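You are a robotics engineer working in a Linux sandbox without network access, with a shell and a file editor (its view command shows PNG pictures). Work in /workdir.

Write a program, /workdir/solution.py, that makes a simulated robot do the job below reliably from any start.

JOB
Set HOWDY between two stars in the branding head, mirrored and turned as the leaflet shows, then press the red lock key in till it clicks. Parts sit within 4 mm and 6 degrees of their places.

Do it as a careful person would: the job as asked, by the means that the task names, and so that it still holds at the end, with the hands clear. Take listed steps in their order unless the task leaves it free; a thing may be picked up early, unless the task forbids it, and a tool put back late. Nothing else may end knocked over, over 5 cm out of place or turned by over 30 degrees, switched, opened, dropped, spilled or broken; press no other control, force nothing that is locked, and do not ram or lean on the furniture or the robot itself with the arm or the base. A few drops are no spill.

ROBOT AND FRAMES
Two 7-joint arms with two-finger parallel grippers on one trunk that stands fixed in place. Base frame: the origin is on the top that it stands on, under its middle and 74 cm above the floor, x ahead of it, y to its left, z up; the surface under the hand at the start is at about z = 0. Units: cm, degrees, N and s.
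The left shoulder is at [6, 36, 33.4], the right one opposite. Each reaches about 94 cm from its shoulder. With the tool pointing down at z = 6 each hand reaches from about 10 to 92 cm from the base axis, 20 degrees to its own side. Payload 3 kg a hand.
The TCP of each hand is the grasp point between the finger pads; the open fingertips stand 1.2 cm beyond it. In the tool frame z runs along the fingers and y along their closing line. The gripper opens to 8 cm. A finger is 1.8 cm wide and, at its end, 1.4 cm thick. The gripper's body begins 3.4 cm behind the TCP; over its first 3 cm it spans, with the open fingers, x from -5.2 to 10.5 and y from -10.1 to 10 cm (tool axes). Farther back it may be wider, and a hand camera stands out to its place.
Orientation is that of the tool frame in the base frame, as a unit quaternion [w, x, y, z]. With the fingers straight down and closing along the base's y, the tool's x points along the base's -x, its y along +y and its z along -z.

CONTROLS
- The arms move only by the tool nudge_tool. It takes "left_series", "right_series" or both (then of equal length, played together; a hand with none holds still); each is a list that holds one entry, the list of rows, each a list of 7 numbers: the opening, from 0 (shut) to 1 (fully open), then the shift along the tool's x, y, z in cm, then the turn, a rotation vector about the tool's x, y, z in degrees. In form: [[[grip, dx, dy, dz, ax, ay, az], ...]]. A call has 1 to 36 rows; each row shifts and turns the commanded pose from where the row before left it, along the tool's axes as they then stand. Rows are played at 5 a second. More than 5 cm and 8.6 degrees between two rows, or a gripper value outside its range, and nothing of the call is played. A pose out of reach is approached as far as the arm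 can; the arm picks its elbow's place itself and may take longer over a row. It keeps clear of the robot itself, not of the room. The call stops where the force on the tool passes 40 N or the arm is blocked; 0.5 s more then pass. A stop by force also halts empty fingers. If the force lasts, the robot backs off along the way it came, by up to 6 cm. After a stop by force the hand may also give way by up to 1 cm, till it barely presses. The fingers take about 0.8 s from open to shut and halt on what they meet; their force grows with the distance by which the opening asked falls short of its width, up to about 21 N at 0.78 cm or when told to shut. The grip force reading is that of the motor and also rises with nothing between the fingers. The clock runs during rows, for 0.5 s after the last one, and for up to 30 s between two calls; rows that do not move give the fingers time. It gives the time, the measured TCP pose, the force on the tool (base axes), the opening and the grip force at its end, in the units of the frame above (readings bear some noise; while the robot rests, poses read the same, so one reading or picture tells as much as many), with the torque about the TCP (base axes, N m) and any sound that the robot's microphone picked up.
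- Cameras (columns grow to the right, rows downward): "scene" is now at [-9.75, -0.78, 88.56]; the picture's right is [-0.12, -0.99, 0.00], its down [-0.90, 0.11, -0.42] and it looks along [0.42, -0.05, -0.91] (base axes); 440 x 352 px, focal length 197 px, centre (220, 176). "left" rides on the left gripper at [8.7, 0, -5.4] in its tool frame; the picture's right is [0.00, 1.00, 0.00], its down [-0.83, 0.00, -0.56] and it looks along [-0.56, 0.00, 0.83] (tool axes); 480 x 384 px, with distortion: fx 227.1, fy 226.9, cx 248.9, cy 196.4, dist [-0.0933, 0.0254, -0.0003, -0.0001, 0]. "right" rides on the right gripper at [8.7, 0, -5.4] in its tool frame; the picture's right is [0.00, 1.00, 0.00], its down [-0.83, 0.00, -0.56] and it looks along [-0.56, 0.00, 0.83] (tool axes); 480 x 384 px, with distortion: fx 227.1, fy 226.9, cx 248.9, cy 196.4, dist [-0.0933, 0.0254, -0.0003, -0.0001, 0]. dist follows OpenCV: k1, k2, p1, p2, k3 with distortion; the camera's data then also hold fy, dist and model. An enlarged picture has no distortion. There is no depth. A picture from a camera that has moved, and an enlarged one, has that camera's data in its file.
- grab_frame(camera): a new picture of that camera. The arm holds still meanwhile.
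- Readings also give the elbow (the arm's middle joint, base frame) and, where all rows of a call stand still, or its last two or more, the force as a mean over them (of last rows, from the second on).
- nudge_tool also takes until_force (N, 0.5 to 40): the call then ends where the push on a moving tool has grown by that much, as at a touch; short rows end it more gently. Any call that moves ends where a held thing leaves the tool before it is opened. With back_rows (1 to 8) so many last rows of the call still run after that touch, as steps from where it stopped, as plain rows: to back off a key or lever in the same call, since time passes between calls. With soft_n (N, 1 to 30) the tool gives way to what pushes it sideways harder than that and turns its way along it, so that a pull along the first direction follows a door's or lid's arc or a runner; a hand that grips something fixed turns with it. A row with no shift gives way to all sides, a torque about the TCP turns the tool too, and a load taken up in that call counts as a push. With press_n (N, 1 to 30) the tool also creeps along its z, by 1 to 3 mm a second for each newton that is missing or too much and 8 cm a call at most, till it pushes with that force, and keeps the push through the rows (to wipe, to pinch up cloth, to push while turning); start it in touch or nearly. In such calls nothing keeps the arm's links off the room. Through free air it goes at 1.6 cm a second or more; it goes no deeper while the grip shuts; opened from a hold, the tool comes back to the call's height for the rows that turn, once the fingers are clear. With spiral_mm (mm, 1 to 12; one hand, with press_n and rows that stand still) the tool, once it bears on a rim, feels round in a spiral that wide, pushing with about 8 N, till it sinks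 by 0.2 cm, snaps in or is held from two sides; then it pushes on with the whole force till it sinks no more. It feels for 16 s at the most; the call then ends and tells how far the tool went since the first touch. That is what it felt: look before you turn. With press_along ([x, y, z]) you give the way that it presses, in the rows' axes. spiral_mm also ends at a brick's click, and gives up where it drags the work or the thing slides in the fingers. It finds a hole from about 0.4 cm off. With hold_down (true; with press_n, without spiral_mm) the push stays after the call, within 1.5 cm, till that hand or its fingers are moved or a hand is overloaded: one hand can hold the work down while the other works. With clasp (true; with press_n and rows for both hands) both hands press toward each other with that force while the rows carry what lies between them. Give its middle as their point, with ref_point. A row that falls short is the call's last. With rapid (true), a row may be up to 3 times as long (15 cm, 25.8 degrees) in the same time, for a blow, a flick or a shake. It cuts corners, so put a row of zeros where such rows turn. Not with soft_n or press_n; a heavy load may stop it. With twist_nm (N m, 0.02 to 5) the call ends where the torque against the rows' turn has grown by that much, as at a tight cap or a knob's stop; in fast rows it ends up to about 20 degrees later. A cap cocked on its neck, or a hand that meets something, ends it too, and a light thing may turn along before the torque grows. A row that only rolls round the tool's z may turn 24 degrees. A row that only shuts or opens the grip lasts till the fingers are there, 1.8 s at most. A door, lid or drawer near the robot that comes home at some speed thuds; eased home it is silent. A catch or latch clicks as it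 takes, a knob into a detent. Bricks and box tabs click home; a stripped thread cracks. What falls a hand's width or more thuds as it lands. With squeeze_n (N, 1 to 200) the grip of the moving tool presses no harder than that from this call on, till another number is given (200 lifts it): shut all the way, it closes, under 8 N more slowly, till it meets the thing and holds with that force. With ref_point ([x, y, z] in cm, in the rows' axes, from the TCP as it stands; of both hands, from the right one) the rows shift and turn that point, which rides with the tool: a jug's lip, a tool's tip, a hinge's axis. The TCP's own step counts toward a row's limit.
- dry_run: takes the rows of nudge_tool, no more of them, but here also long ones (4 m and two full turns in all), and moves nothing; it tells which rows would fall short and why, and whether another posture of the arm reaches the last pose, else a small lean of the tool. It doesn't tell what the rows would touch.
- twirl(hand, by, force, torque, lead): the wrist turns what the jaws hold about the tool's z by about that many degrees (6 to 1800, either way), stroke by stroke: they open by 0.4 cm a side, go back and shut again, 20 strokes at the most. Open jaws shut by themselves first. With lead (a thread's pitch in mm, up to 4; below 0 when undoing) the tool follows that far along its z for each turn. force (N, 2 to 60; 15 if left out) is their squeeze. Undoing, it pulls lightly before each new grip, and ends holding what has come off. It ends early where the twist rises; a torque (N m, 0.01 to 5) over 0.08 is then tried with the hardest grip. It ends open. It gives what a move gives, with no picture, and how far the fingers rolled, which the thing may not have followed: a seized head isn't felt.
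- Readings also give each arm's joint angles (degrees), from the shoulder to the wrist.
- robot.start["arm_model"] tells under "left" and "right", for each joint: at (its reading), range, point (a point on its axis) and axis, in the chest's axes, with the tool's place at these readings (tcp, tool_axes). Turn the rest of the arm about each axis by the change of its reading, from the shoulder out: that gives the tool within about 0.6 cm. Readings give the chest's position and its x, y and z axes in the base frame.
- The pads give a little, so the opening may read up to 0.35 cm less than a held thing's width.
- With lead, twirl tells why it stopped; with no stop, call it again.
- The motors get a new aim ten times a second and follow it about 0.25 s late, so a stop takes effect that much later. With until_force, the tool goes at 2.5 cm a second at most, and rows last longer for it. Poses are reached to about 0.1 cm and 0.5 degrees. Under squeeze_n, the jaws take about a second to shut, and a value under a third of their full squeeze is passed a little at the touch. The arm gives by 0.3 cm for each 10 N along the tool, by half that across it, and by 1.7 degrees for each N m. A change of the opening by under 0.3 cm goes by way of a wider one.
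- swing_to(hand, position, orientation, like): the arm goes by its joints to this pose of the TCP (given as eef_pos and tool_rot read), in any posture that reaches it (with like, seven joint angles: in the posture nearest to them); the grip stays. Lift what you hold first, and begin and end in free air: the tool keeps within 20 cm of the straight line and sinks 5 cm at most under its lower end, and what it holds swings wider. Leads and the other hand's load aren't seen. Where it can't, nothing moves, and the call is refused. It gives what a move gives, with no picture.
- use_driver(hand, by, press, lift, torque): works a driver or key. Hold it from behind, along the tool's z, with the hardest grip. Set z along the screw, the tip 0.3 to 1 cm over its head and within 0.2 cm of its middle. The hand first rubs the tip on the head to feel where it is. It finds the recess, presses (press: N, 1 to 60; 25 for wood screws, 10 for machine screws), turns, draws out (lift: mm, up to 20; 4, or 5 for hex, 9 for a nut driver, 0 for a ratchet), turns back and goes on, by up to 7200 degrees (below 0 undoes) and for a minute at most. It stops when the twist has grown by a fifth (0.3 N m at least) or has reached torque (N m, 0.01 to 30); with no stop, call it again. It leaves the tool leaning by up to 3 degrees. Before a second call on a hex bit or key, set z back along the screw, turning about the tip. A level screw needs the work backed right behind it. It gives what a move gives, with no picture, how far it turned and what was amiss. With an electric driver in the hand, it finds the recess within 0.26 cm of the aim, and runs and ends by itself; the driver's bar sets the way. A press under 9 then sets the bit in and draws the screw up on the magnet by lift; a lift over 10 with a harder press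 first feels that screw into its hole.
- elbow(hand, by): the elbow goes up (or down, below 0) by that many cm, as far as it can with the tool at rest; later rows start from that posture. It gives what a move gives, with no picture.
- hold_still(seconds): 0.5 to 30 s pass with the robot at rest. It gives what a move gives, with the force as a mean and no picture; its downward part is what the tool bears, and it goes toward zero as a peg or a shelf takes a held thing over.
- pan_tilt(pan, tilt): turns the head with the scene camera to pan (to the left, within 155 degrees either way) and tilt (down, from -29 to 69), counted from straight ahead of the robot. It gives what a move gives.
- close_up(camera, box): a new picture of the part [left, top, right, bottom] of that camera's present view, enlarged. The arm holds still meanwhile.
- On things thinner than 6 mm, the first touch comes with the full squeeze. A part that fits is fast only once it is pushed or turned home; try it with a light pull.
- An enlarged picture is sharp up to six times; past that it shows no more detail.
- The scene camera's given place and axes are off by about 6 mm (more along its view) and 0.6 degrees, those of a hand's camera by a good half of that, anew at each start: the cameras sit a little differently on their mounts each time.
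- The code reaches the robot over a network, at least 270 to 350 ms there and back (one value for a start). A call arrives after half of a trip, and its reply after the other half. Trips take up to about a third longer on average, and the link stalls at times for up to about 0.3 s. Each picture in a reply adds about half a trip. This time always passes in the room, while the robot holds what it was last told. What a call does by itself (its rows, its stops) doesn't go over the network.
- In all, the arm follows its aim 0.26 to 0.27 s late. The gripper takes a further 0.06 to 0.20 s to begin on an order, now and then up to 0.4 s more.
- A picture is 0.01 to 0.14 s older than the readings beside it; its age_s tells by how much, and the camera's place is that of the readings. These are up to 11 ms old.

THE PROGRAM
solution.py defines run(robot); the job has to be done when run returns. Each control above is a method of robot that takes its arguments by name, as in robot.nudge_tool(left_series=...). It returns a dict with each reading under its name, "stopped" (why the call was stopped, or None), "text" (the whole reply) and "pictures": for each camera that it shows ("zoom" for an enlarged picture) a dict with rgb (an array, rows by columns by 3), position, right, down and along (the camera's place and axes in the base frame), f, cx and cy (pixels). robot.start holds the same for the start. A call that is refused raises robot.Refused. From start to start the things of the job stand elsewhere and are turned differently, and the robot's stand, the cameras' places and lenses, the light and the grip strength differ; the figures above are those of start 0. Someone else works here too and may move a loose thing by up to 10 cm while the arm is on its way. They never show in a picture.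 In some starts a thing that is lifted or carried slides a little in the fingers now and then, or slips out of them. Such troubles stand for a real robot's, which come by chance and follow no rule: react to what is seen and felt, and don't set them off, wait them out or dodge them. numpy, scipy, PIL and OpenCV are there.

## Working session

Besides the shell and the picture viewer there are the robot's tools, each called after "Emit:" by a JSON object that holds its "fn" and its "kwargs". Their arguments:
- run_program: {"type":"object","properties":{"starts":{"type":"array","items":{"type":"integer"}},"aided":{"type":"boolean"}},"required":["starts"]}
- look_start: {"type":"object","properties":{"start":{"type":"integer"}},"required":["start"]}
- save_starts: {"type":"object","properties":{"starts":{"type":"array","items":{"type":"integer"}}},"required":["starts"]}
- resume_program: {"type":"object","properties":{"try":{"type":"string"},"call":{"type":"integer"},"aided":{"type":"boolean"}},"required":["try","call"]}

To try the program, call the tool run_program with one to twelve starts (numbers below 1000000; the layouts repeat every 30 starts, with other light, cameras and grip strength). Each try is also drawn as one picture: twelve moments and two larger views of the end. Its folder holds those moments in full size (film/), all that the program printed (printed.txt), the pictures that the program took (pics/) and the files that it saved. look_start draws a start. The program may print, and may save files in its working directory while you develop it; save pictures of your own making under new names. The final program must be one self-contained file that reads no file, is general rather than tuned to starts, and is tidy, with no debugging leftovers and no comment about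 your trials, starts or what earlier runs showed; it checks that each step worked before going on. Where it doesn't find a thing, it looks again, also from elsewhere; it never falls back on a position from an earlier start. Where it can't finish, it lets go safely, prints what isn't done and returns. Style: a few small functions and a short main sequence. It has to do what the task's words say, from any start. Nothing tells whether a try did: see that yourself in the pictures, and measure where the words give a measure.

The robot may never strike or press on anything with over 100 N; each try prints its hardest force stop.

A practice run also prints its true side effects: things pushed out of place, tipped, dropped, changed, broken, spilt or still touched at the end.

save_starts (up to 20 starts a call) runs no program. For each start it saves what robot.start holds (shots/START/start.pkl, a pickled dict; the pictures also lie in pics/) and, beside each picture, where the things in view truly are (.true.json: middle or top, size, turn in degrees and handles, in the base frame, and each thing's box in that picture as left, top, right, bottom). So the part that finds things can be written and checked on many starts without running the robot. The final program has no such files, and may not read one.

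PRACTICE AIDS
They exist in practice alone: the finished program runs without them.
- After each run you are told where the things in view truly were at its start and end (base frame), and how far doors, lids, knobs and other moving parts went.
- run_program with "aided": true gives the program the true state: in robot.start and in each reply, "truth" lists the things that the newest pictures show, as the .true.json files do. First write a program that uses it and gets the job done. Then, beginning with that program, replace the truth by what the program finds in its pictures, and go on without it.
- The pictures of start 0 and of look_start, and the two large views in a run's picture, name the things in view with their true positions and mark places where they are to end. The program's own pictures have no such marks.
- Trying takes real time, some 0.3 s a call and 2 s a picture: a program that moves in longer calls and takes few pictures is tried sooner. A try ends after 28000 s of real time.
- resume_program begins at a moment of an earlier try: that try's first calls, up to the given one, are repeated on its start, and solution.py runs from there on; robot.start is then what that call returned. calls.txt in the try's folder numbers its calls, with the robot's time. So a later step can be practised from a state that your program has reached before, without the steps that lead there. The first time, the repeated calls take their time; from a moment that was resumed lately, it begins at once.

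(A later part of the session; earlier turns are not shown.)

Emit:
{"fn": "run_program", "kwargs": {"starts": [104,136,117,118,123,135]}}

```text
start 104: the program ran to its end; ended at 2013 s after 924 calls; force stops 0; side effects: none; picture: runs/017_start104/film.png
truly, at the start (base frame, cm): branding head middle [40.1, 0.5, 1.4], turned -90.0 degrees; letter w type middle [41.8, -11.8, 1.2], turned -121.0 degrees; letter o type middle [49.8, -20.0, 1.2], turned 173.0 degrees; star type middle [47.2, 26.1, 1.2], turned 108.0 degrees; howdy hat brand leaflet middle [63.8, 0.2, 13.3], turned -88.0 degrees; type board middle [34.0, -24.5, 0.4], turned -90.0 degrees; type board middle [34.0, 20.5, 0.4], turned -90.0 degrees
truly, at the end (base frame, cm): branding head middle [40.1, 0.5, 1.4], turned -90.0 degrees; letter d type middle [35.2, -42.8, 1.2], turned 0.0 degrees; letter w type middle [41.8, -11.8, 1.2], turned -121.0 degrees; letter o type middle [49.8, -20.0, 1.2], turned 173.0 degrees; star type middle [47.2, 26.1, 1.2], turned 108.0 degrees
Looking again, since the D was not found
Looking again, since the D was not found
Looking again, since the D was not found
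Looking again, since swing_to was refused: it found no way there; nothing moved
Looking again, since swing_to was refused: it found no way there; nothing moved
Looking again, since swing_to was refused: it found no way there; nothing moved
Looking again, since swing_to was refused: it found no way there; nothing moved
Looking again, since swing_to was refused: it found no way there; nothing moved
Looking again, since swing_to was refused: it found no way there; nothing moved
Looking again, since swing_to was refused: it found no way there; nothing moved
Looking again, since swing_to was refused: it found no way there; nothing moved
Looking again, since swing_to was refused: it found no way there; nothing moved
Not done: ('D', 'W', 'O', 'H', 'star', 'key') not set, key not locked.
real 1620 s, sim 2013 s

start 136: the program ran to its end; ended at 1926 s after 906 calls; force stops 0; side effects: none; picture: runs/017_start136/film.png
truly, at the start (base frame, cm): branding head middle [39.6, 8.0, 1.4], turned -90.0 degrees; letter h type middle [41.4, 34.0, 2.0], turned -103.0 degrees; howdy hat brand leaflet middle [63.2, -4.4, 13.3], turned -96.0 degrees; letter e type middle [41.5, 27.0, 2.0], turned -68.0 degrees; letter a type middle [37.6, 36.6, 2.0], turned -68.0 degrees; letter l type middle [32.9, 29.1, 2.0], turned -68.0 degrees; type board middle [36.2, 30.4, 0.4], turned -68.0 degrees; red round bead middle [37.0, 61.2, 1.9], turned -90.0 degrees; gold wheel bead middle [31.0, 58.5, 1.5], turned -90.0 degrees; type board middle [40.2, -14.7, 0.4], turned -84.0 degrees; bead board middle [34.0, 64.0, 0.8], turned -90.0 degrees
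truly, at the end (base frame, cm): branding head middle [39.6, 8.0, 1.4], turned -90.0 degrees; letter d type middle [19.6, 21.3, 1.2], turned -152.0 degrees; letter h type middle [41.4, 34.0, 2.0], turned -103.0 degrees
Looking again, since the right hand stopped short
Looking again, since the right hand stopped short
Looking again, since the right hand stopped short
Looking again, since the right hand stopped short
Looking again, since the right hand stopped short
Looking again, since the right hand stopped short
Looking again, since the right hand stopped short
Looking again, since the right hand stopped short
Looking again, since the right hand stopped short
Looking again, since the right hand stopped short
Looking again, since the right hand stopped short
Looking again, since the right hand stopped short
Not done: ('D', 'W', 'O', 'H', 'star', 'key') not set, key not locked.
real 1638 s, sim 1926 s

start 117: the program ran to its end; ended at 1312 s after 622 calls; force stops 0; side effects: none; picture: runs/017_start117/film.png
truly, at the start (base frame, cm): branding head middle [39.6, 9.9, 1.4], turned -95.0 degrees; letter d type middle [45.1, 28.7, 1.2], turned 141.0 degrees; letter o type middle [51.4, -29.0, 1.2], turned 141.0 degrees; howdy hat brand leaflet middle [63.7, 15.6, 13.3], turned -86.0 degrees; type board middle [27.9, 33.5, 0.4], turned -95.0 degrees
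truly, at the end (base frame, cm): branding head middle [39.6, 9.9, 1.4], turned -95.0 degrees; letter d type middle [32.2, 13.6, 2.8], turned -95.0 degrees; letter w type middle [32.1, 11.6, 2.8], turned -95.0 degrees; letter o type middle [31.9, 9.5, 2.8], turned 85.0 degrees; letter h type middle [31.7, 7.7, 2.8], turned -95.0 degrees; star type middle [31.6, 5.7, 2.8], turned -95.0 degrees; lock key middle [31.4, 3.8, 3.3], turned 85.0 degrees
Looking again, since the star slipped out of the fingers
Looking again, since the D slipped out of the fingers
Looking again, since the D does not sit in its slot
Done.
real 1045 s, sim 1312 s

start 118: the program ran to its end; ended at 1938 s after 837 calls; force stops 0; side effects: none; picture: runs/017_start118/film.png
truly, at the start (base frame, cm): branding head middle [39.6, 3.0, 1.3], turned -90.0 degrees; letter d type middle [45.4, 22.2, 1.2], turned -96.0 degrees; letter w type middle [41.3, -30.2, 1.2], turned 162.0 degrees; howdy hat brand leaflet middle [65.3, 9.5, 13.3], turned -87.0 degrees; type board middle [33.7, 24.3, 0.4], turned -87.0 degrees; type board middle [24.5, -21.5, 0.4], turned -77.0 degrees
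truly, at the end (base frame, cm): branding head middle [39.6, 3.0, 1.3], turned -90.0 degrees; star type middle [15.9, -29.5, 1.1], turned -22.0 degrees; letter d type middle [45.4, 22.2, 1.2], turned -96.0 degrees
Looking again, since swing_to was refused: it found no way there; nothing moved
Looking again, since swing_to was refused: it found no way there; nothing moved
Looking again, since swing_to was refused: it found no way there; nothing moved
Looking again, since swing_to was refused: it found no way there; nothing moved
Looking again, since swing_to was refused: it found no way there; nothing moved
Looking again, since swing_to was refused: it found no way there; nothing moved
Looking again, since swing_to was refused: it found no way there; nothing moved
Looking again, since swing_to was refused: it found no way there; nothing moved
Looking again, since swing_to was refused: it found no way there; nothing moved
Looking again, since swing_to was refused: it found no way there; nothing moved
Looking again, since swing_to was refused: it found no way there; nothing moved
Looking again, since swing_to was refused: it found no way there; nothing moved
Not done: ('star', 'Y', 'D', 'W', 'O', 'H', 'star', 'key') not set, key not locked.
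real 1582 s, sim 1938 s

start 123: the program ran to its end; ended at 1700 s after 855 calls; force stops 0; side effects: none; picture: runs/017_start123/film.png
truly, at the start (base frame, cm): branding head middle [39.0, 15.3, 1.4], turned -89.0 degrees; star type middle [47.9, 32.2, 1.2], turned 133.0 degrees; howdy hat brand leaflet middle [62.9, 23.1, 13.3], turned -93.0 degrees; letter e type middle [37.6, 35.3, 2.0], turned -90.0 degrees; letter a type middle [37.6, 45.7, 2.0], turned -90.0 degrees; type board middle [34.0, 40.5, 0.4], turned -90.0 degrees; type board middle [30.8, -8.9, 0.4], turned -106.0 degrees
truly, at the end (base frame, cm): branding head middle [39.0, 15.3, 1.4], turned -89.0 degrees; star type middle [31.3, 21.6, 2.8], turned -89.0 degrees; letter w type middle [31.4, 16.3, 2.8], turned -89.0 degrees; letter o type middle [31.4, 14.2, 2.8], turned -89.0 degrees; letter h type middle [31.4, 12.3, 2.8], turned -89.0 degrees; star type middle [31.5, 10.3, 2.8], turned -89.0 degrees; lock key middle [31.5, 8.5, 3.3], turned 91.0 degrees
Looking again, since the H does not sit in its slot
Looking again, since the star does not go into the channel
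Looking again, since the star does not go into the channel
Looking again, since the star does not go into the channel
Done.
real 1335 s, sim 1700 s

start 135: the program ran to its end; ended at 2476 s after 1051 calls; force stops 0; side effects: none; picture: runs/017_start135/film.png
truly, at the start (base frame, cm): branding head middle [39.1, 10.5, 1.4], turned -95.0 degrees; star type middle [19.5, 18.5, 1.2], turned -148.0 degrees; letter d type middle [43.8, 29.2, 1.0], turned 84.0 degrees; letter w type middle [30.9, -4.1, 1.2], turned 85.0 degrees; letter o type middle [35.2, -23.1, 2.0], turned 17.0 degrees; letter h type middle [50.3, 25.5, 1.2], turned -164.0 degrees; letter a type middle [37.6, 35.7, 2.0], turned -90.0 degrees; howdy hat brand leaflet middle [64.1, 9.8, 13.3], turned -89.0 degrees; type board middle [34.0, 30.5, 0.4], turned -90.0 degrees; type board middle [38.7, -17.8, 0.4], turned -105.0 degrees; bead board middle [34.0, 64.0, 0.8], turned -90.0 degrees; sample hat pin middle [51.5, 75.5, 11.5], turned -90.0 degrees
truly, at the end (base frame, cm): branding head middle [39.1, 10.5, 1.4], turned -95.0 degrees; letter d type middle [31.8, 14.2, 2.8], turned -95.0 degrees; letter w type middle [31.6, 12.2, 2.8], turned -95.0 degrees; letter h type middle [31.2, 8.3, 2.8], turned -95.0 degrees; star type middle [19.6, 38.7, 1.2], turned -37.0 degrees
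Looking again, since swing_to was refused: it found no way there; nothing moved
Looking again, since swing_to was refused: it found no way there; nothing moved
Looking again, since swing_to was refused: it found no way there; nothing moved
Looking again, since swing_to was refused: it found no way there; nothing moved
Looking again, since swing_to was refused: it found no way there; nothing moved
Looking again, since swing_to was refused: it found no way there; nothing moved
Looking again, since swing_to was refused: it found no way there; nothing moved
Looking again, since swing_to was refused: it found no way there; nothing moved
Looking again, since swing_to was refused: it found no way there; nothing moved
Looking again, since swing_to was refused: it found no way there; nothing moved
Looking again, since swing_to was refused: it found no way there; nothing moved
Looking again, since swing_to was refused: it found no way there; nothing moved
Not done: ('star', 'key') not set, key not locked.
real 2070 s, sim 2476 s
```

```bash
cd /workdir && wc -l p_*.py dev_log.py && cat build.sh rep.sh && ls runs | tail -20
```

```text
  237 p_arm.py
  120 p_fit.py
   72 p_geo.py
  173 p_job.py
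  180 p_look.py
  128 p_plan.py
  127 p_see.py
   81 p_survey.py
   98 p_things.py
   63 dev_log.py
 1279 total
cd /workdir; cat p_geo.py p_arm.py p_things.py p_see.py p_fit.py p_survey.py p_plan.py p_look.py p_job.py > solution.py
[ "$1" = dev ] && cat dev_log.py >> solution.py
python3 -c "import ast;ast.parse(open('solution.py').read())"; wc -l solution.py
# usage: sh rep.sh 017
for d in runs/$1*; do echo "== $d"; grep -E 'SETBACK|HEARD|swing off|cal ' $d/log.txt | cut -c1-150; grep PLAN $d/log.txt | awk '{printf "%s:%s%s/%s%s ", $3, substr($4,1,1), $6, $(NF-0)*0, ($8=="True"?"":"+")}' | sed 's#/0##g'; echo
python3 - $d/log.txt <<'P'
import sys,re
S={};slide=[];dz=[]
for l in open(sys.argv[1]):
    m=re.search(r'(\w+) s (-?[\d.]+) \[',l)
    if m and 'best_fit' not in l: S.setdefault(m[1],[]).append(float(m[2]))
    m=re.search(r"step (0.06|0.2) left \[(.*?)\]",l)
    if m:
        v=[float(x) for x in m[2].split()]
        if m[1]=='0.06': slide.append(round(1.02-(v[0]**2+v[1]**2)**.5,2))
        elif "8}" in l: dz.append(-v[2])
print({k:sorted(v)[:2] for k,v in S.items()},'slide',slide,'dz',dz)
P
done
011_start78
011_start79
011_start80
011_start81
011_start83
011_start85
011_start87
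011_start88
011_start89
012_start0
013_start0
014_start0
015_start0
016_start0
017_start104
017_start117
017_start118
017_start123
017_start135
017_start136
```

```bash
cd /workdir && cat p_geo.py p_arm.py
```

```text
"""Set the stars and HOWDY in the branding head in the leaflet's order, then press the key home.

Lengths are in cm and angles in degrees. A frame is a 4 x 4 pose in the robot's base frame.
"""
from dataclasses import dataclass
from functools import cache
from itertools import product

import cv2
import numpy as np
from numpy.lib.stride_tricks import sliding_window_view
from numpy.linalg import inv, norm
from scipy.ndimage import distance_transform_edt, label
from scipy.optimize import least_squares
from scipy.spatial.transform import Rotation

RANDOM = np.random.default_rng(0)
UPRIGHT = np.eye(4)


class Setback(Exception):
    """A step did not work out."""


# ---------------------------------------------------------------- geometry

def shift(x=0, y=0, z=0):
    frame = np.eye(4)
    frame[:3, 3] = x, y, z
    return frame


def motion(six):
    """The frames for shifts and rotation vectors, given as rows of six numbers."""
    six = np.asarray(six, float)
    frames = np.tile(np.eye(4), six.shape[:-1] + (1, 1))
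    frames[..., :3, :3] = Rotation.from_rotvec(six[..., 3:], degrees=True).as_matrix()
    frames[..., :3, 3] = six[..., :3]
    return frames


def turn(axis, degrees):
    return motion(np.eye(6)[3 + 'xyz'.index(axis)] * degrees)


def gap(start, goal):
    """The shift and the rotation vector from one frame to another, in the first one's axes."""
    step = inv(start) @ goal
    return step[:3, 3], Rotation.from_matrix(step[:3, :3]).as_rotvec(degrees=True)


def apply(frames, points):
    return np.asarray(points) @ np.swapaxes(frames[..., :3, :3], -1, -2) + frames[..., None, :3, 3]


def lattice(*values):
    return np.array(list(product(*map(np.atleast_1d, values))), float)


def box_distance(points, frame, size):
    beyond = np.abs((points - frame[:3, 3]) @ frame[:3, :3]) - np.divide(size, 2)
    return norm(np.maximum(beyond, 0), axis=-1) + np.minimum(beyond.max(-1), 0)


def tool_axes(yaw, lean=0):
    """Fingers down, leaning about their closing line; a lean above 0 raises the camera."""
    return turn('z', yaw) @ turn('y', lean + 180)


def bearing(direction):
    return np.degrees(np.arctan2(direction[1], direction[0]))


# ---------------------------------------------------------------- arms

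FINGERTIP = 1.23
HOVER = 9.0
FLOOR = 6.5
HAND = np.vstack([lattice((-3, 3), np.linspace(-10.1, 10.1, 9), (-3.4, -7)),
                  lattice(-5.2, (-3, 0, 3), (-4.45, -8)),
                  lattice(9.2, (-2.5, 0, 2.5), -4.5), lattice(11.2, (-2.5, 0, 2.5), (-7.8, -10))])
HAND_BALLS = np.vstack([lattice(0, (-7, -2.4, 2.4, 7), -7, 4), lattice(0, (-2, 2), -1, 2.6),
                        [(8.7, 0, -7.5, 3.5), (-3, 0, -6.5, 3)], lattice(0, 0, (-13, -19, -25), 5)])
RADII = np.r_[9.5, 7, 7, 6.3, 6.3, 6.5, 6.3, 6.3, 6.5, 6, 5.3, 5.3, HAND_BALLS[:, 3]]
# Postures to start the search from: elbow up, elbow to either side, wrist turned over either way.
SEEDS = np.array([(0, 25, 0, 120, 0, 40, 0), (70, 25, -70, 120, 0, 40, 0), (-70, 25, 70, 120, 0, 40, 0),
                  (0, 17, 0, 160, 143, 0, 0), (0, 17, 0, 160, -143, 0, 0)], float)


def strain(value, least, ample):
    """A cost that is 0 from an ample value on, 1 at the least one and endless below that."""
    return np.where(value < least, np.inf, np.maximum((ample - value) / (ample - least), 0) ** 2)


class Chain:
    """The kinematics of one arm, for many postures at once."""

    def __init__(self, start, name):
        model = start['arm_model'][name]
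        self.at = np.array(model['at'])
        self.low, self.high = np.transpose(model['range'])
        self.points = np.array(model['point']) + start['chest position']
        self.axes = model['axis'] / norm(model['axis'], axis=1, keepdims=True)
        self.tip = shift(*np.add(model['tcp'], start['chest position']))
        self.tip[:3, :3] = Rotation.from_matrix(np.transpose(model['tool_axes'])).as_matrix()
        self.screws = np.zeros((7, 4, 4))
        self.screws[:, :3, :3] = np.cross(np.eye(3), self.axes[:, None])
        self.screws[:, :3, 3] = np.cross(self.points, self.axes)

    def forward(self, joints):
        """The tool's frame, a point on each joint's axis, and the axes."""
        angles = np.radians(joints - self.at)[..., None, None]
        links = np.eye(4) + np.sin(angles) * self.screws + (1 - np.cos(angles)) * (self.screws @ self.screws)
        for k in range(1, 7):
            links[:, k] = links[:, k - 1] @ links[:, k]
        points = apply(links, self.points[:, None])[:, :, 0]
        return links[:, 6] @ self.tip, points, (links[..., :3, :3] @ self.axes[..., None])[..., 0]

    def balls(self, joints):
        """The centres of the balls of RADII that cover the arm, from its foot to its hand."""
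        tool, points, axes = self.forward(joints)
        shoulder, arm, elbow, _, wrist = np.swapaxes(points[:, 1:6], 0, 1)
        along = axes[:, 4] * np.sign((axes[:, 4] * (wrist - elbow)).sum(1, keepdims=True))
        hinge, knee, knuckle = 6.8 * axes[:, 1], 5 * axes[:, 3], 8 * axes[:, 5]
        links = [shoulder - (1.5, 0, 30), shoulder - (0, 0, 21), shoulder - (0, 0, 11) - hinge / 3,
                 shoulder + hinge, shoulder - hinge, (shoulder + arm) / 2, elbow + knee, elbow - knee,
                 wrist - 24 * along, wrist - 11 * along + knuckle * 0.7, wrist + knuckle, wrist]
        return np.hstack([np.stack(links, 1), apply(tool, HAND_BALLS[:, :3])])

    def room(self, joints):
        return np.minimum(joints - self.low, self.high - joints).min(-1)

    def aim(self, goals, seeds):
        """The seed postures, with the first and the last joint turned toward the goals."""
        out = goals[:, :2, 3] - 20 * goals[:, :2, 2] - self.points[0, :2]
        joints = seeds.copy()
        joints[:, 0] += np.sign(self.axes[0, 2]) * np.degrees(np.arctan2(out[:, 1], out[:, 0]))
        tool, _, axes = self.forward(joints)
        side = np.cross(tool[:, :3, 1], goals[:, :3, 1]) * axes[:, 6]
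        joints[:, 6] = np.degrees(np.arctan2(side.sum(1), (tool[:, :3, 1] * goals[:, :3, 1]).sum(1)))
        return joints

    def solve(self, goals, joints):
        """Postures near the given ones that reach the goals, and their room to the joints' limits."""
        joints, middle = joints.copy(), (self.low[6] + self.high[6]) / 2
        for ease in np.r_[np.zeros(4), np.full(12, 0.5), np.zeros(3)]:
            joints[:, 6] = (joints[:, 6] - middle + 180) % 360 + middle - 180
            tool, points, axes = self.forward(joints)
            twist = np.cross(tool[:, :3, :3], goals[:, :3, :3], axis=1).sum(2) / 2
            error = np.hstack([goals[:, :3, 3] - tool[:, :3, 3], 30 * twist])[..., None]
            effect = np.radians(np.dstack([np.cross(axes, tool[:, None, :3, 3] - points), 30 * axes]))
            jacobian = np.swapaxes(effect, 1, 2)
            away = ease * (np.maximum(self.low + 20 - joints, 0) + np.minimum(self.high - 20 - joints, 0))
            need = error - jacobian @ away[..., None]
            step = (effect @ np.linalg.solve(jacobian @ effect + 5e-4 * np.eye(6), need))[..., 0] + away
            joints += step / np.maximum(1, np.abs(step).max(1, keepdims=True) / 25)
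        facing = (tool[:, :3, :3] * goals[:, :3, :3]).sum((1, 2)) > 2.9
        return joints, np.where(facing & (norm(error[..., 0], axis=1) < 0.2), self.room(joints), -99)


class Arm:
    """One arm with its gripper and its camera. It moves only while the other one is parked."""

    def __init__(self, robot, name, walls):
        self.robot, self.name, self.walls, self.state = robot, name, walls, robot.start
        self.chain = Chain(robot.start, name)
        self.side = np.sign(self.chain.points[0, 1])
        self.lens = robot.start['pictures'][name]
        self.mount = inv(self.tcp) @ given_frame(self.lens)
        self.correction, self.calibrated = np.eye(4), False
        self.opening, self.other, self.sounds = 8.0, None, ''
        self.home = np.array([100 * self.side * np.sign(self.chain.axes[0, 2]), -25, 0, 125, 0, 70, 0])

    def read(self, what):
        return np.array(self.state[f'{self.name}_{what}'])

    @property
    def joints(self):
        return self.read('joint angles')

    @property
    def tcp(self):
        frame = shift(*self.read('eef_pos'))
        frame[:3, :3] = Rotation.from_quat(np.roll(self.read('tool_rot'), -1)).as_matrix()
        return frame

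    @property
    def parked(self):
        return np.abs(self.joints - self.home).max() < 15

    def clearance(self, joints, floor=FLOOR, other=None):
        """How far the arm keeps from a level floor, the tall things, its own foot and the other arm."""
        balls = self.chain.balls(joints)
        theirs = self.other.chain.balls((self.other.home if other is None else other)[None])
        gaps = [balls[:, 5:, 2] - RADII[5:] - floor, balls[:, 5:12, 2] - RADII[5:12]]
        gaps += [box_distance(balls[:, 5:], *box) - RADII[5:] for box in self.walls]
        for first, near in ((9, balls[:, :6]), (5, theirs)):
            apart = norm(balls[:, first:, None] - near[:, None], axis=-1) - RADII[:near.shape[1]]
            gaps.append(apart.min(2) - RADII[first:])
        return np.hstack(gaps).min(1)

    def postures(self, goals, rise=0, seeds=len(SEEDS)):
        """The best posture at each goal, or so high above it that the tool can sink to it, and its cost."""
        tried = np.repeat(goals, seeds, 0)
        joints = self.chain.aim(tried, np.tile(SEEDS[:seeds], (len(goals), 1)))
        cost = np.zeros(len(tried))
        for height in (0, rise / 2, rise) if rise else (0,):
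            live = np.isfinite(cost)
            if live.any():
                joints[live], room = self.chain.solve(shift(z=height) @ tried[live], joints[live])
                clear = self.clearance(joints[live], FLOOR if height == rise else -9)
                cost[live] = np.maximum(cost[live], 2 * strain(room, 5, 20) + strain(clear, 0, 2))
        cost += np.abs(joints[:, [2, 4]]).sum(1) / 150 + np.abs(joints - self.joints).sum(1) / 800
        best = cost.reshape(-1, seeds).argmin(1) + seeds * np.arange(len(goals))
        return joints[best], cost[best]

    def route(self, start, goal):
        """Postures that lead to the goal with nothing in the way, or None."""
        def clearance(joints):
            return self.clearance(joints, other=self.other.joints)

        def passable(a, b):
            return clearance(np.linspace(a, b, 2 + int(np.abs(b - a).max() / 2))).min() > least

        least = min(0, *clearance(np.array([start, goal]))) - 0.2
        if passable(start, goal):
            return [goal]
        for spread in (8, 16, 30, 50):
            vias = start + RANDOM.random((300, 1)) * (goal - start) + RANDOM.normal(0, spread, (300, 7))
            vias = vias[(self.chain.room(vias) > 8) & (clearance(vias) > least + 2)]
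            for via in sorted(vias, key=lambda via: norm(via - start) + norm(via - goal))[:40]:
                if passable(start, via) and passable(via, goal):
                    return [via, goal]
        return None

    def swing(self, goal):
        """Go to a posture by the joints, round whatever is in the way."""
        if goal is not self.home and not self.other.parked:
            self.other.swing(self.other.home)
        route = self.route(self.joints, goal)
        if route is None and goal is not self.home:
            self.swing(self.home)
            route = self.route(self.joints, goal)
        if route is None:
            raise Setback(f'no free way for the {self.name} arm')
        for end in route:
            legs = int(np.ceil(np.abs((end - self.joints) / (60, 60, 60, 60, 60, 60, 120)).max()))
            for posture in np.linspace(self.joints, end, legs + 1)[1:]:
                tool = self.chain.forward(posture[None])[0][0]
                self.call('swing_to', hand=self.name, position=tool[:3, 3].tolist(), like=posture.tolist(),
                          orientation=np.roll(Rotation.from_matrix(tool[:3, :3]).as_quat(), 1).tolist())
                if self.state['stopped']:
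                    raise Setback(self.state['stopped'])

    def call(self, control, **arguments):
        try:
            self.state = getattr(self.robot, control)(**arguments)
        except self.robot.Refused as refusal:
            raise Setback(f'{control} was refused: {refusal}') from None
        self.sounds += str(self.state.get('heard') or '')

    def move(self, goal, step=3.0, **options):
        """Go straight to a frame in rows of that length. Tells whether nothing stopped the tool."""
        way, twist = gap(self.tcp, goal)
        count = min(33, int(np.ceil(max(norm(way) / step, norm(twist) / 6, 1))))
        back = Rotation.from_rotvec(-twist / count, degrees=True).as_matrix()
        rows = [[*np.linalg.matrix_power(back, k) @ way / count, *twist / count] for k in range(count)]
        self.play(rows + [[0] * 6] * 2, **options)
        return not self.state['stopped']

    def play(self, rows, **options):
        series = [[[self.opening / 8, *map(float, row)] for row in rows]]
        self.call('nudge_tool', **{f'{self.name}_series': series}, **options)

    def rise(self, height):
        self.move(shift(z=height) @ self.tcp, 1.5)

    def rise_to(self, level):
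        if self.tcp[2, 3] < level:
            self.rise(level - self.tcp[2, 3])

    def settle(self, goal, within=0.06, step=3.0):
        """Go to a frame and correct what is left over."""
        for _ in range(4):
            self.move(goal, step, until_force=5)
            way, twist = gap(self.tcp, goal)
            if self.state['stopped'] or norm(way) < within and norm(twist) < 0.6:
                break
        if norm(way) > 0.4 or norm(twist) > 2:
            raise Setback(f'the {self.name} hand stopped short')

        self.opening = opening
        self.play([[0] * 6] * 2)
        return float(self.read('gripper_width'))

    def release(self):
        self.set_grip(self.read('gripper_width') + PLAY)
        self.rise(HOVER)

    def look(self, target, size):
        """An enlarged picture, about so many cm wide, of a point."""
        local = apply(inv(self.tcp @ self.mount @ self.correction), [target])[0]
        scale = self.lens['f'] / max(local[2], 1)
        whole = np.array(self.lens['rgb'].shape[1::-1])
        half = whole / 2 * np.clip(size * scale / whole[0], 1 / 6, 1)
        middle = np.clip(local[:2] * scale + (self.lens['cx'], self.lens['cy']), half, whole - half)
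        box = np.round([*middle - half, *middle + half]).astype(int).tolist()
        return View(self.robot.close_up(camera=self.name, box=box)['pictures']['zoom'], self)
```

```bash
cd /workdir && cat p_things.py p_plan.py
```

```text
# ---------------------------------------------------------------- the things of the job

ORDER = ('star', 'Y', 'D', 'W', 'O', 'H', 'star', 'key')
WIDTHS = dict(star=2.15, Y=1.45, D=1.6, W=2.4, O=1.9, H=1.75, A=2.05, E=1.3, L=1.2, key=1.4)
SYMMETRIC = ('O', 'H', 'key')
HEAD = np.array([18, 5.5, 2.5])
CHANNEL = np.array([15, 2.2, 0.9])
CORNERS = np.array([(1, 1), (-1, 1), (-1, -1), (1, -1)])
KEY_PLACE = 6.72
BOARD_TOP = 0.8
FLOORS = np.array([0, BOARD_TOP, HEAD[2] - CHANNEL[2], HEAD[2]])
LYING = [turn('x', 90), turn('y', 90), turn('x', -90), turn('y', -90)]
FACE_DOWN = turn('x', 180)
PLAY = 1.0
MAP_CORNER, MAP_SCALE, MAP_SHAPE = np.array([2, -66]), 4, (240, 528)


@dataclass(eq=False)
class Part:
    """A type or the key. Its frame is at its middle, with z to its face and y to the top of its letter."""
    kind: str
    frame: np.ndarray

    @property
    def size(self):
        return np.array([WIDTHS[self.kind], 2.0, 3.4 if self.kind == 'key' else 2.3])

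    def span(self, direction):
        return np.abs(direction) @ self.size

    @property
    def middle(self):
        return self.frame[:3, 3]

    @property
    def height(self):
        return self.span(self.frame[2, :3])

    def on(self, floor):
        """The same part, resting on a floor of that height."""
        return Part(self.kind, shift(z=floor + self.height / 2 - self.frame[2, 3]) @ self.frame)


class Bench:
    """What is known of the table. The head's frame is under its middle, with x to LOCK and y to the handle."""

    def __init__(self, robot):
        self.walls = [(shift(-2, 0, 50), (16, 14, 100))]
        self.arms = left, right = [Arm(robot, name, self.walls) for name in ('left', 'right')]
        left.other, right.other = right, left
        self.head, self.centre_line, self.loose, self.seated = None, None, [], []
        self.clutter = np.zeros(MAP_SHAPE)

    def slots(self, kind):
        """The frames in which a part of that kind is the next one in the row."""
        x = KEY_PLACE if kind == 'key' else sum(map(WIDTHS.get, self.seated)) + (WIDTHS[kind] - CHANNEL[0]) / 2
        slot = Part(kind, self.head @ shift(x)).on(HEAD[2] - CHANNEL[2]).frame
        return np.array([slot, slot @ turn('z', 180)] if kind in SYMMETRIC else [slot])

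    def row(self):
        length = sum(map(WIDTHS.get, self.seated))
        return self.head @ shift((length - CHANNEL[0]) / 2, 0, 2.7), (length, HEAD[1], 2.1)

    def handle(self):
        return self.head @ shift(0, 10.4, 1.35), (2.7, 15.2, 2.7)

    def low_boxes(self, but):
        """The head, its handle, the row of types in it and the loose parts, as frames and sizes."""
        boxes = [(self.head @ shift(z=HEAD[2] / 2), HEAD), self.handle()] + [self.row()] * bool(self.seated)
        return boxes + [(part.frame, part.size) for part in self.loose if part is not but]

    def may_hold_part(self, point):
        """Whether a point is clear of the tall things, the handle and the arms' feet."""
        gaps = [box_distance(point, *box) - 0.5 for box in (*self.walls, self.handle())]
        return min(gaps + [norm((point - arm.chain.points[0])[:2]) - 9 for arm in self.arms]) > 0

    def free_radius(self, points):
        """How far the table is bare round these points."""
        cells = np.clip((points[..., :2] - MAP_CORNER) * MAP_SCALE, 0, np.subtract(MAP_SHAPE, 1)).astype(int)
        return self.clutter[cells[..., 0], cells[..., 1]]

    def clutter_height(self, points):
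        """On the job's own ground lie only its flat boards; beside it, other work may stand higher."""
        return np.where(np.abs(points[..., 1] - self.centre_line) < 43, BOARD_TOP + 0.3, 3.3)

    def free_spots(self):
        """The middles of the largest bare pieces of table, each with its radius."""
        spots = lattice(range(18, 52), self.centre_line + np.arange(-50, 46), 0)
        radii = np.min([self.free_radius(spots)] + [box_distance(spots, *box) for box in self.walls]
                       + [box_distance(spots, *box) for box in self.low_boxes(None)], 0)
        found = []
        while radii.max() > 4 and len(found) < 8:
            best = radii.argmax()
            found.append((*spots[best, :2], radii[best]))
            radii[norm(spots - spots[best], axis=1) < 10] = 0
        return found


# ---------------------------------------------------------------- planning

PAD = lattice(np.linspace(-0.8, 0.8, 7), 0, np.linspace(-0.4, 1.15, 7))
LEANS = (0, 12, -12, 25, -25, -32, 38, -38, 44, 50)


@dataclass
class Way:
    """One carry: the arm, the tool's frame in the part's, the part's goal, the postures above both ends."""
    cost: float
    arm: Arm
    grip: np.ndarray
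    goal: np.ndarray
    above_start: np.ndarray
    above_goal: np.ndarray


def fingers(opening):
    """Points on the edges of both fingers, in the tool's frame."""
    one = np.vstack([lattice((-0.9, 0, 0.9), (0, 0.7, 1.4), (FINGERTIP, 0)), lattice((-1, 1), 2.7, -2)])
    one[:, 1] += opening / 2
    return np.vstack([one, one * (1, -1, 1)])


def grips(part, frame, skews):
    """Grips across opposite sides of the part lying at a frame, in the part's frame, and their costs."""
    found, rise = [], part.span(frame[2, :3]) / 2
    for axis, skew, flip in product(np.argsort(np.abs(frame[2, :3]))[:2], skews, (0, 180)):
        yaw = np.degrees(np.arctan2(-frame[0, axis], frame[1, axis]))
        level = inv(frame) @ shift(*frame[:3, 3]) @ turn('z', yaw + flip + skew)
        aside = max(0.4, part.span(level[:3, 0]) / 2 - 0.8)
        for lean, offset, depth in product(LEANS, (0,) if skew else (0, aside, -aside), (1.05, 1.5)):
            tip = shift(offset, 0, rise - depth + 0.9 * abs(np.sin(np.radians(lean))))
            grip = level @ tip @ tool_axes(0, lean) @ shift(z=-FINGERTIP)
            cover = np.mean(box_distance(apply(grip, PAD) * (1, 1, 1.07), UPRIGHT, part.size) < 0)
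            if cover > 0.3:
                found.append((abs(lean) / 50 + abs(skew) / 10 + abs(offset) / 4 + 1 - cover, grip))
    return np.array([grip for _, grip in found]), np.array([cost for cost, _ in found])


def hand_room(bench, part, frames, held):
    """How far the opened hand, in these grips on the part at these frames, keeps from all that lies low."""
    tools = frames @ held
    tips = apply(tools, np.array([fingers(part.span(grip[:3, 1]) + PLAY) for grip in held]))
    body = apply(tools, HAND)
    points = np.hstack([tips, body])
    under = frames[..., 2, 3] - part.span(frames[..., 2, :3]) / 2
    gaps = [tips[..., 2] - np.reshape(under, (-1, 1)), body[..., 2] - 0.2,
            np.maximum(bench.free_radius(body) - 1, body[..., 2] - bench.clutter_height(body))]
    gaps += [box_distance(points, *box) for box in bench.low_boxes(part)]
    return np.hstack(gaps).min(1)


def one_of_each(tools):
    """The index of the first of all tool frames that share their axes and about their place."""
    keys = np.hstack([np.round(tools[:, :3, :3] * 20).reshape(-1, 9), np.round(tools[:, :2, 3] / 4)])
    return np.sort(np.unique(keys, axis=0, return_index=True)[1])


def ways(bench, part, frame, held, costs, goals, goal_costs):
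    """The carries that bring the part from a frame to one of the goals in one of the grips, easiest first."""
    costs = costs + strain(hand_room(bench, part, frame, held), 0.12, 0.4)
    to, by = np.nonzero(((goals[:, None] @ held)[..., 2, 2] < -0.55) & np.isfinite(costs))
    if not len(to):
        return []
    costs = goal_costs[to] + costs[by] + strain(hand_room(bench, part, goals[to], held[by]), 0.12, 0.4)
    order = np.argsort(costs)[:np.isfinite(costs).sum()]
    order = order[one_of_each((goals[to] @ held[by])[order])] if len(order) else order
    found = []
    for arm in bench.arms if len(order) else []:
        used, use = np.unique(by[order], return_inverse=True)
        starts, start_costs = arm.postures(frame @ held[used], HOVER)
        sums = costs[order] + start_costs[use] + 0.4 * arm.parked
        best = np.argsort(sums)[:min(150, np.isfinite(sums).sum())]
        if len(best):
            pick = order[best]
            ends, end_costs = arm.postures(goals[to[pick]] @ held[by[pick]], HOVER, 5 if len(best) < 30 else 1)
            found += [Way(cost, arm, held[by[k]], goals[to[k]], start, end) for cost, k, start, end
                      in zip(sums[best] + end_costs, pick, starts[use[best]], ends) if np.isfinite(cost)]
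    return sorted(found, key=lambda way: way.cost)


def resting_places(bench, part, frame, attitudes):
    """Frames in which the part can be let go on the bare table, and their costs. It may tip the last bit."""
    frames, costs, tip = [], [], 4 if part.kind == 'key' else 8
    for (x, y, radius), attitude, yaw in product(bench.free_spots(), attitudes, range(0, 360, 45)):
        tipped = attitude @ motion([0, 0, 0, *tip * np.cross(frame[2, :3], attitude[2, :3])])
        frames.append(Part(part.kind, shift(x, y) @ turn('z', yaw) @ tipped).on(0).frame)
        costs.append(strain(radius, 0, 12) * 3)
    return np.array(frames), np.array(costs)


def settled(part, frame):
    """The frame in which the part comes to rest when it is let go on the table at a frame."""
    up = frame[2, :3]
    return Part(part.kind, frame @ motion([0, 0, 0, *np.degrees(np.cross(np.round(up), up))])).on(0).frame


def plan(bench, part, frame, carries, limit):
    """The first of so many carries that end in the part's slot and each cost less than the limit, or None."""
    if carries == 1:
        held, costs = grips(part, frame, [0])
        costs[(np.abs(held[:, 1, 1]) < 0.9) | (held[:, 2, 2] > -0.88)] = np.inf
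        goals = bench.slots(part.kind)
        goal_costs = np.zeros(len(goals))
    else:
        attitude = {2: [UPRIGHT], 3: LYING, 4: [FACE_DOWN]}[carries]
        same = abs(frame[2, 2] - attitude[0][2, 2]) < 0.5
        held, costs = grips(part, frame, (0, 22, -22) if same else [0])
        goals, goal_costs = resting_places(bench, part, frame, attitude)
    tried = set()
    for way in ways(bench, part, frame, held, costs, goals, goal_costs):
        if way.cost < limit + 1.5 * (carries > 1) and len(tried) < 10 and way.goal.tobytes() not in tried:
            tried.add(way.goal.tobytes())
            if carries == 1 or plan(bench, part, settled(part, way.goal), carries - 1, limit):
                return way
    return None


def next_carry(bench, part):
    """The next carry toward the slot, and whether it is the last. Easy carries go before few carries."""
    fewest = 2 - round(part.frame[2, 2])
    for limit, carries in product((3.5, 5, np.inf), (fewest, fewest + 1)):
        if way := plan(bench, part, part.frame, carries, limit):
            return way, carries == 1
    raise Setback(f'the {part.kind} is out of reach')
```

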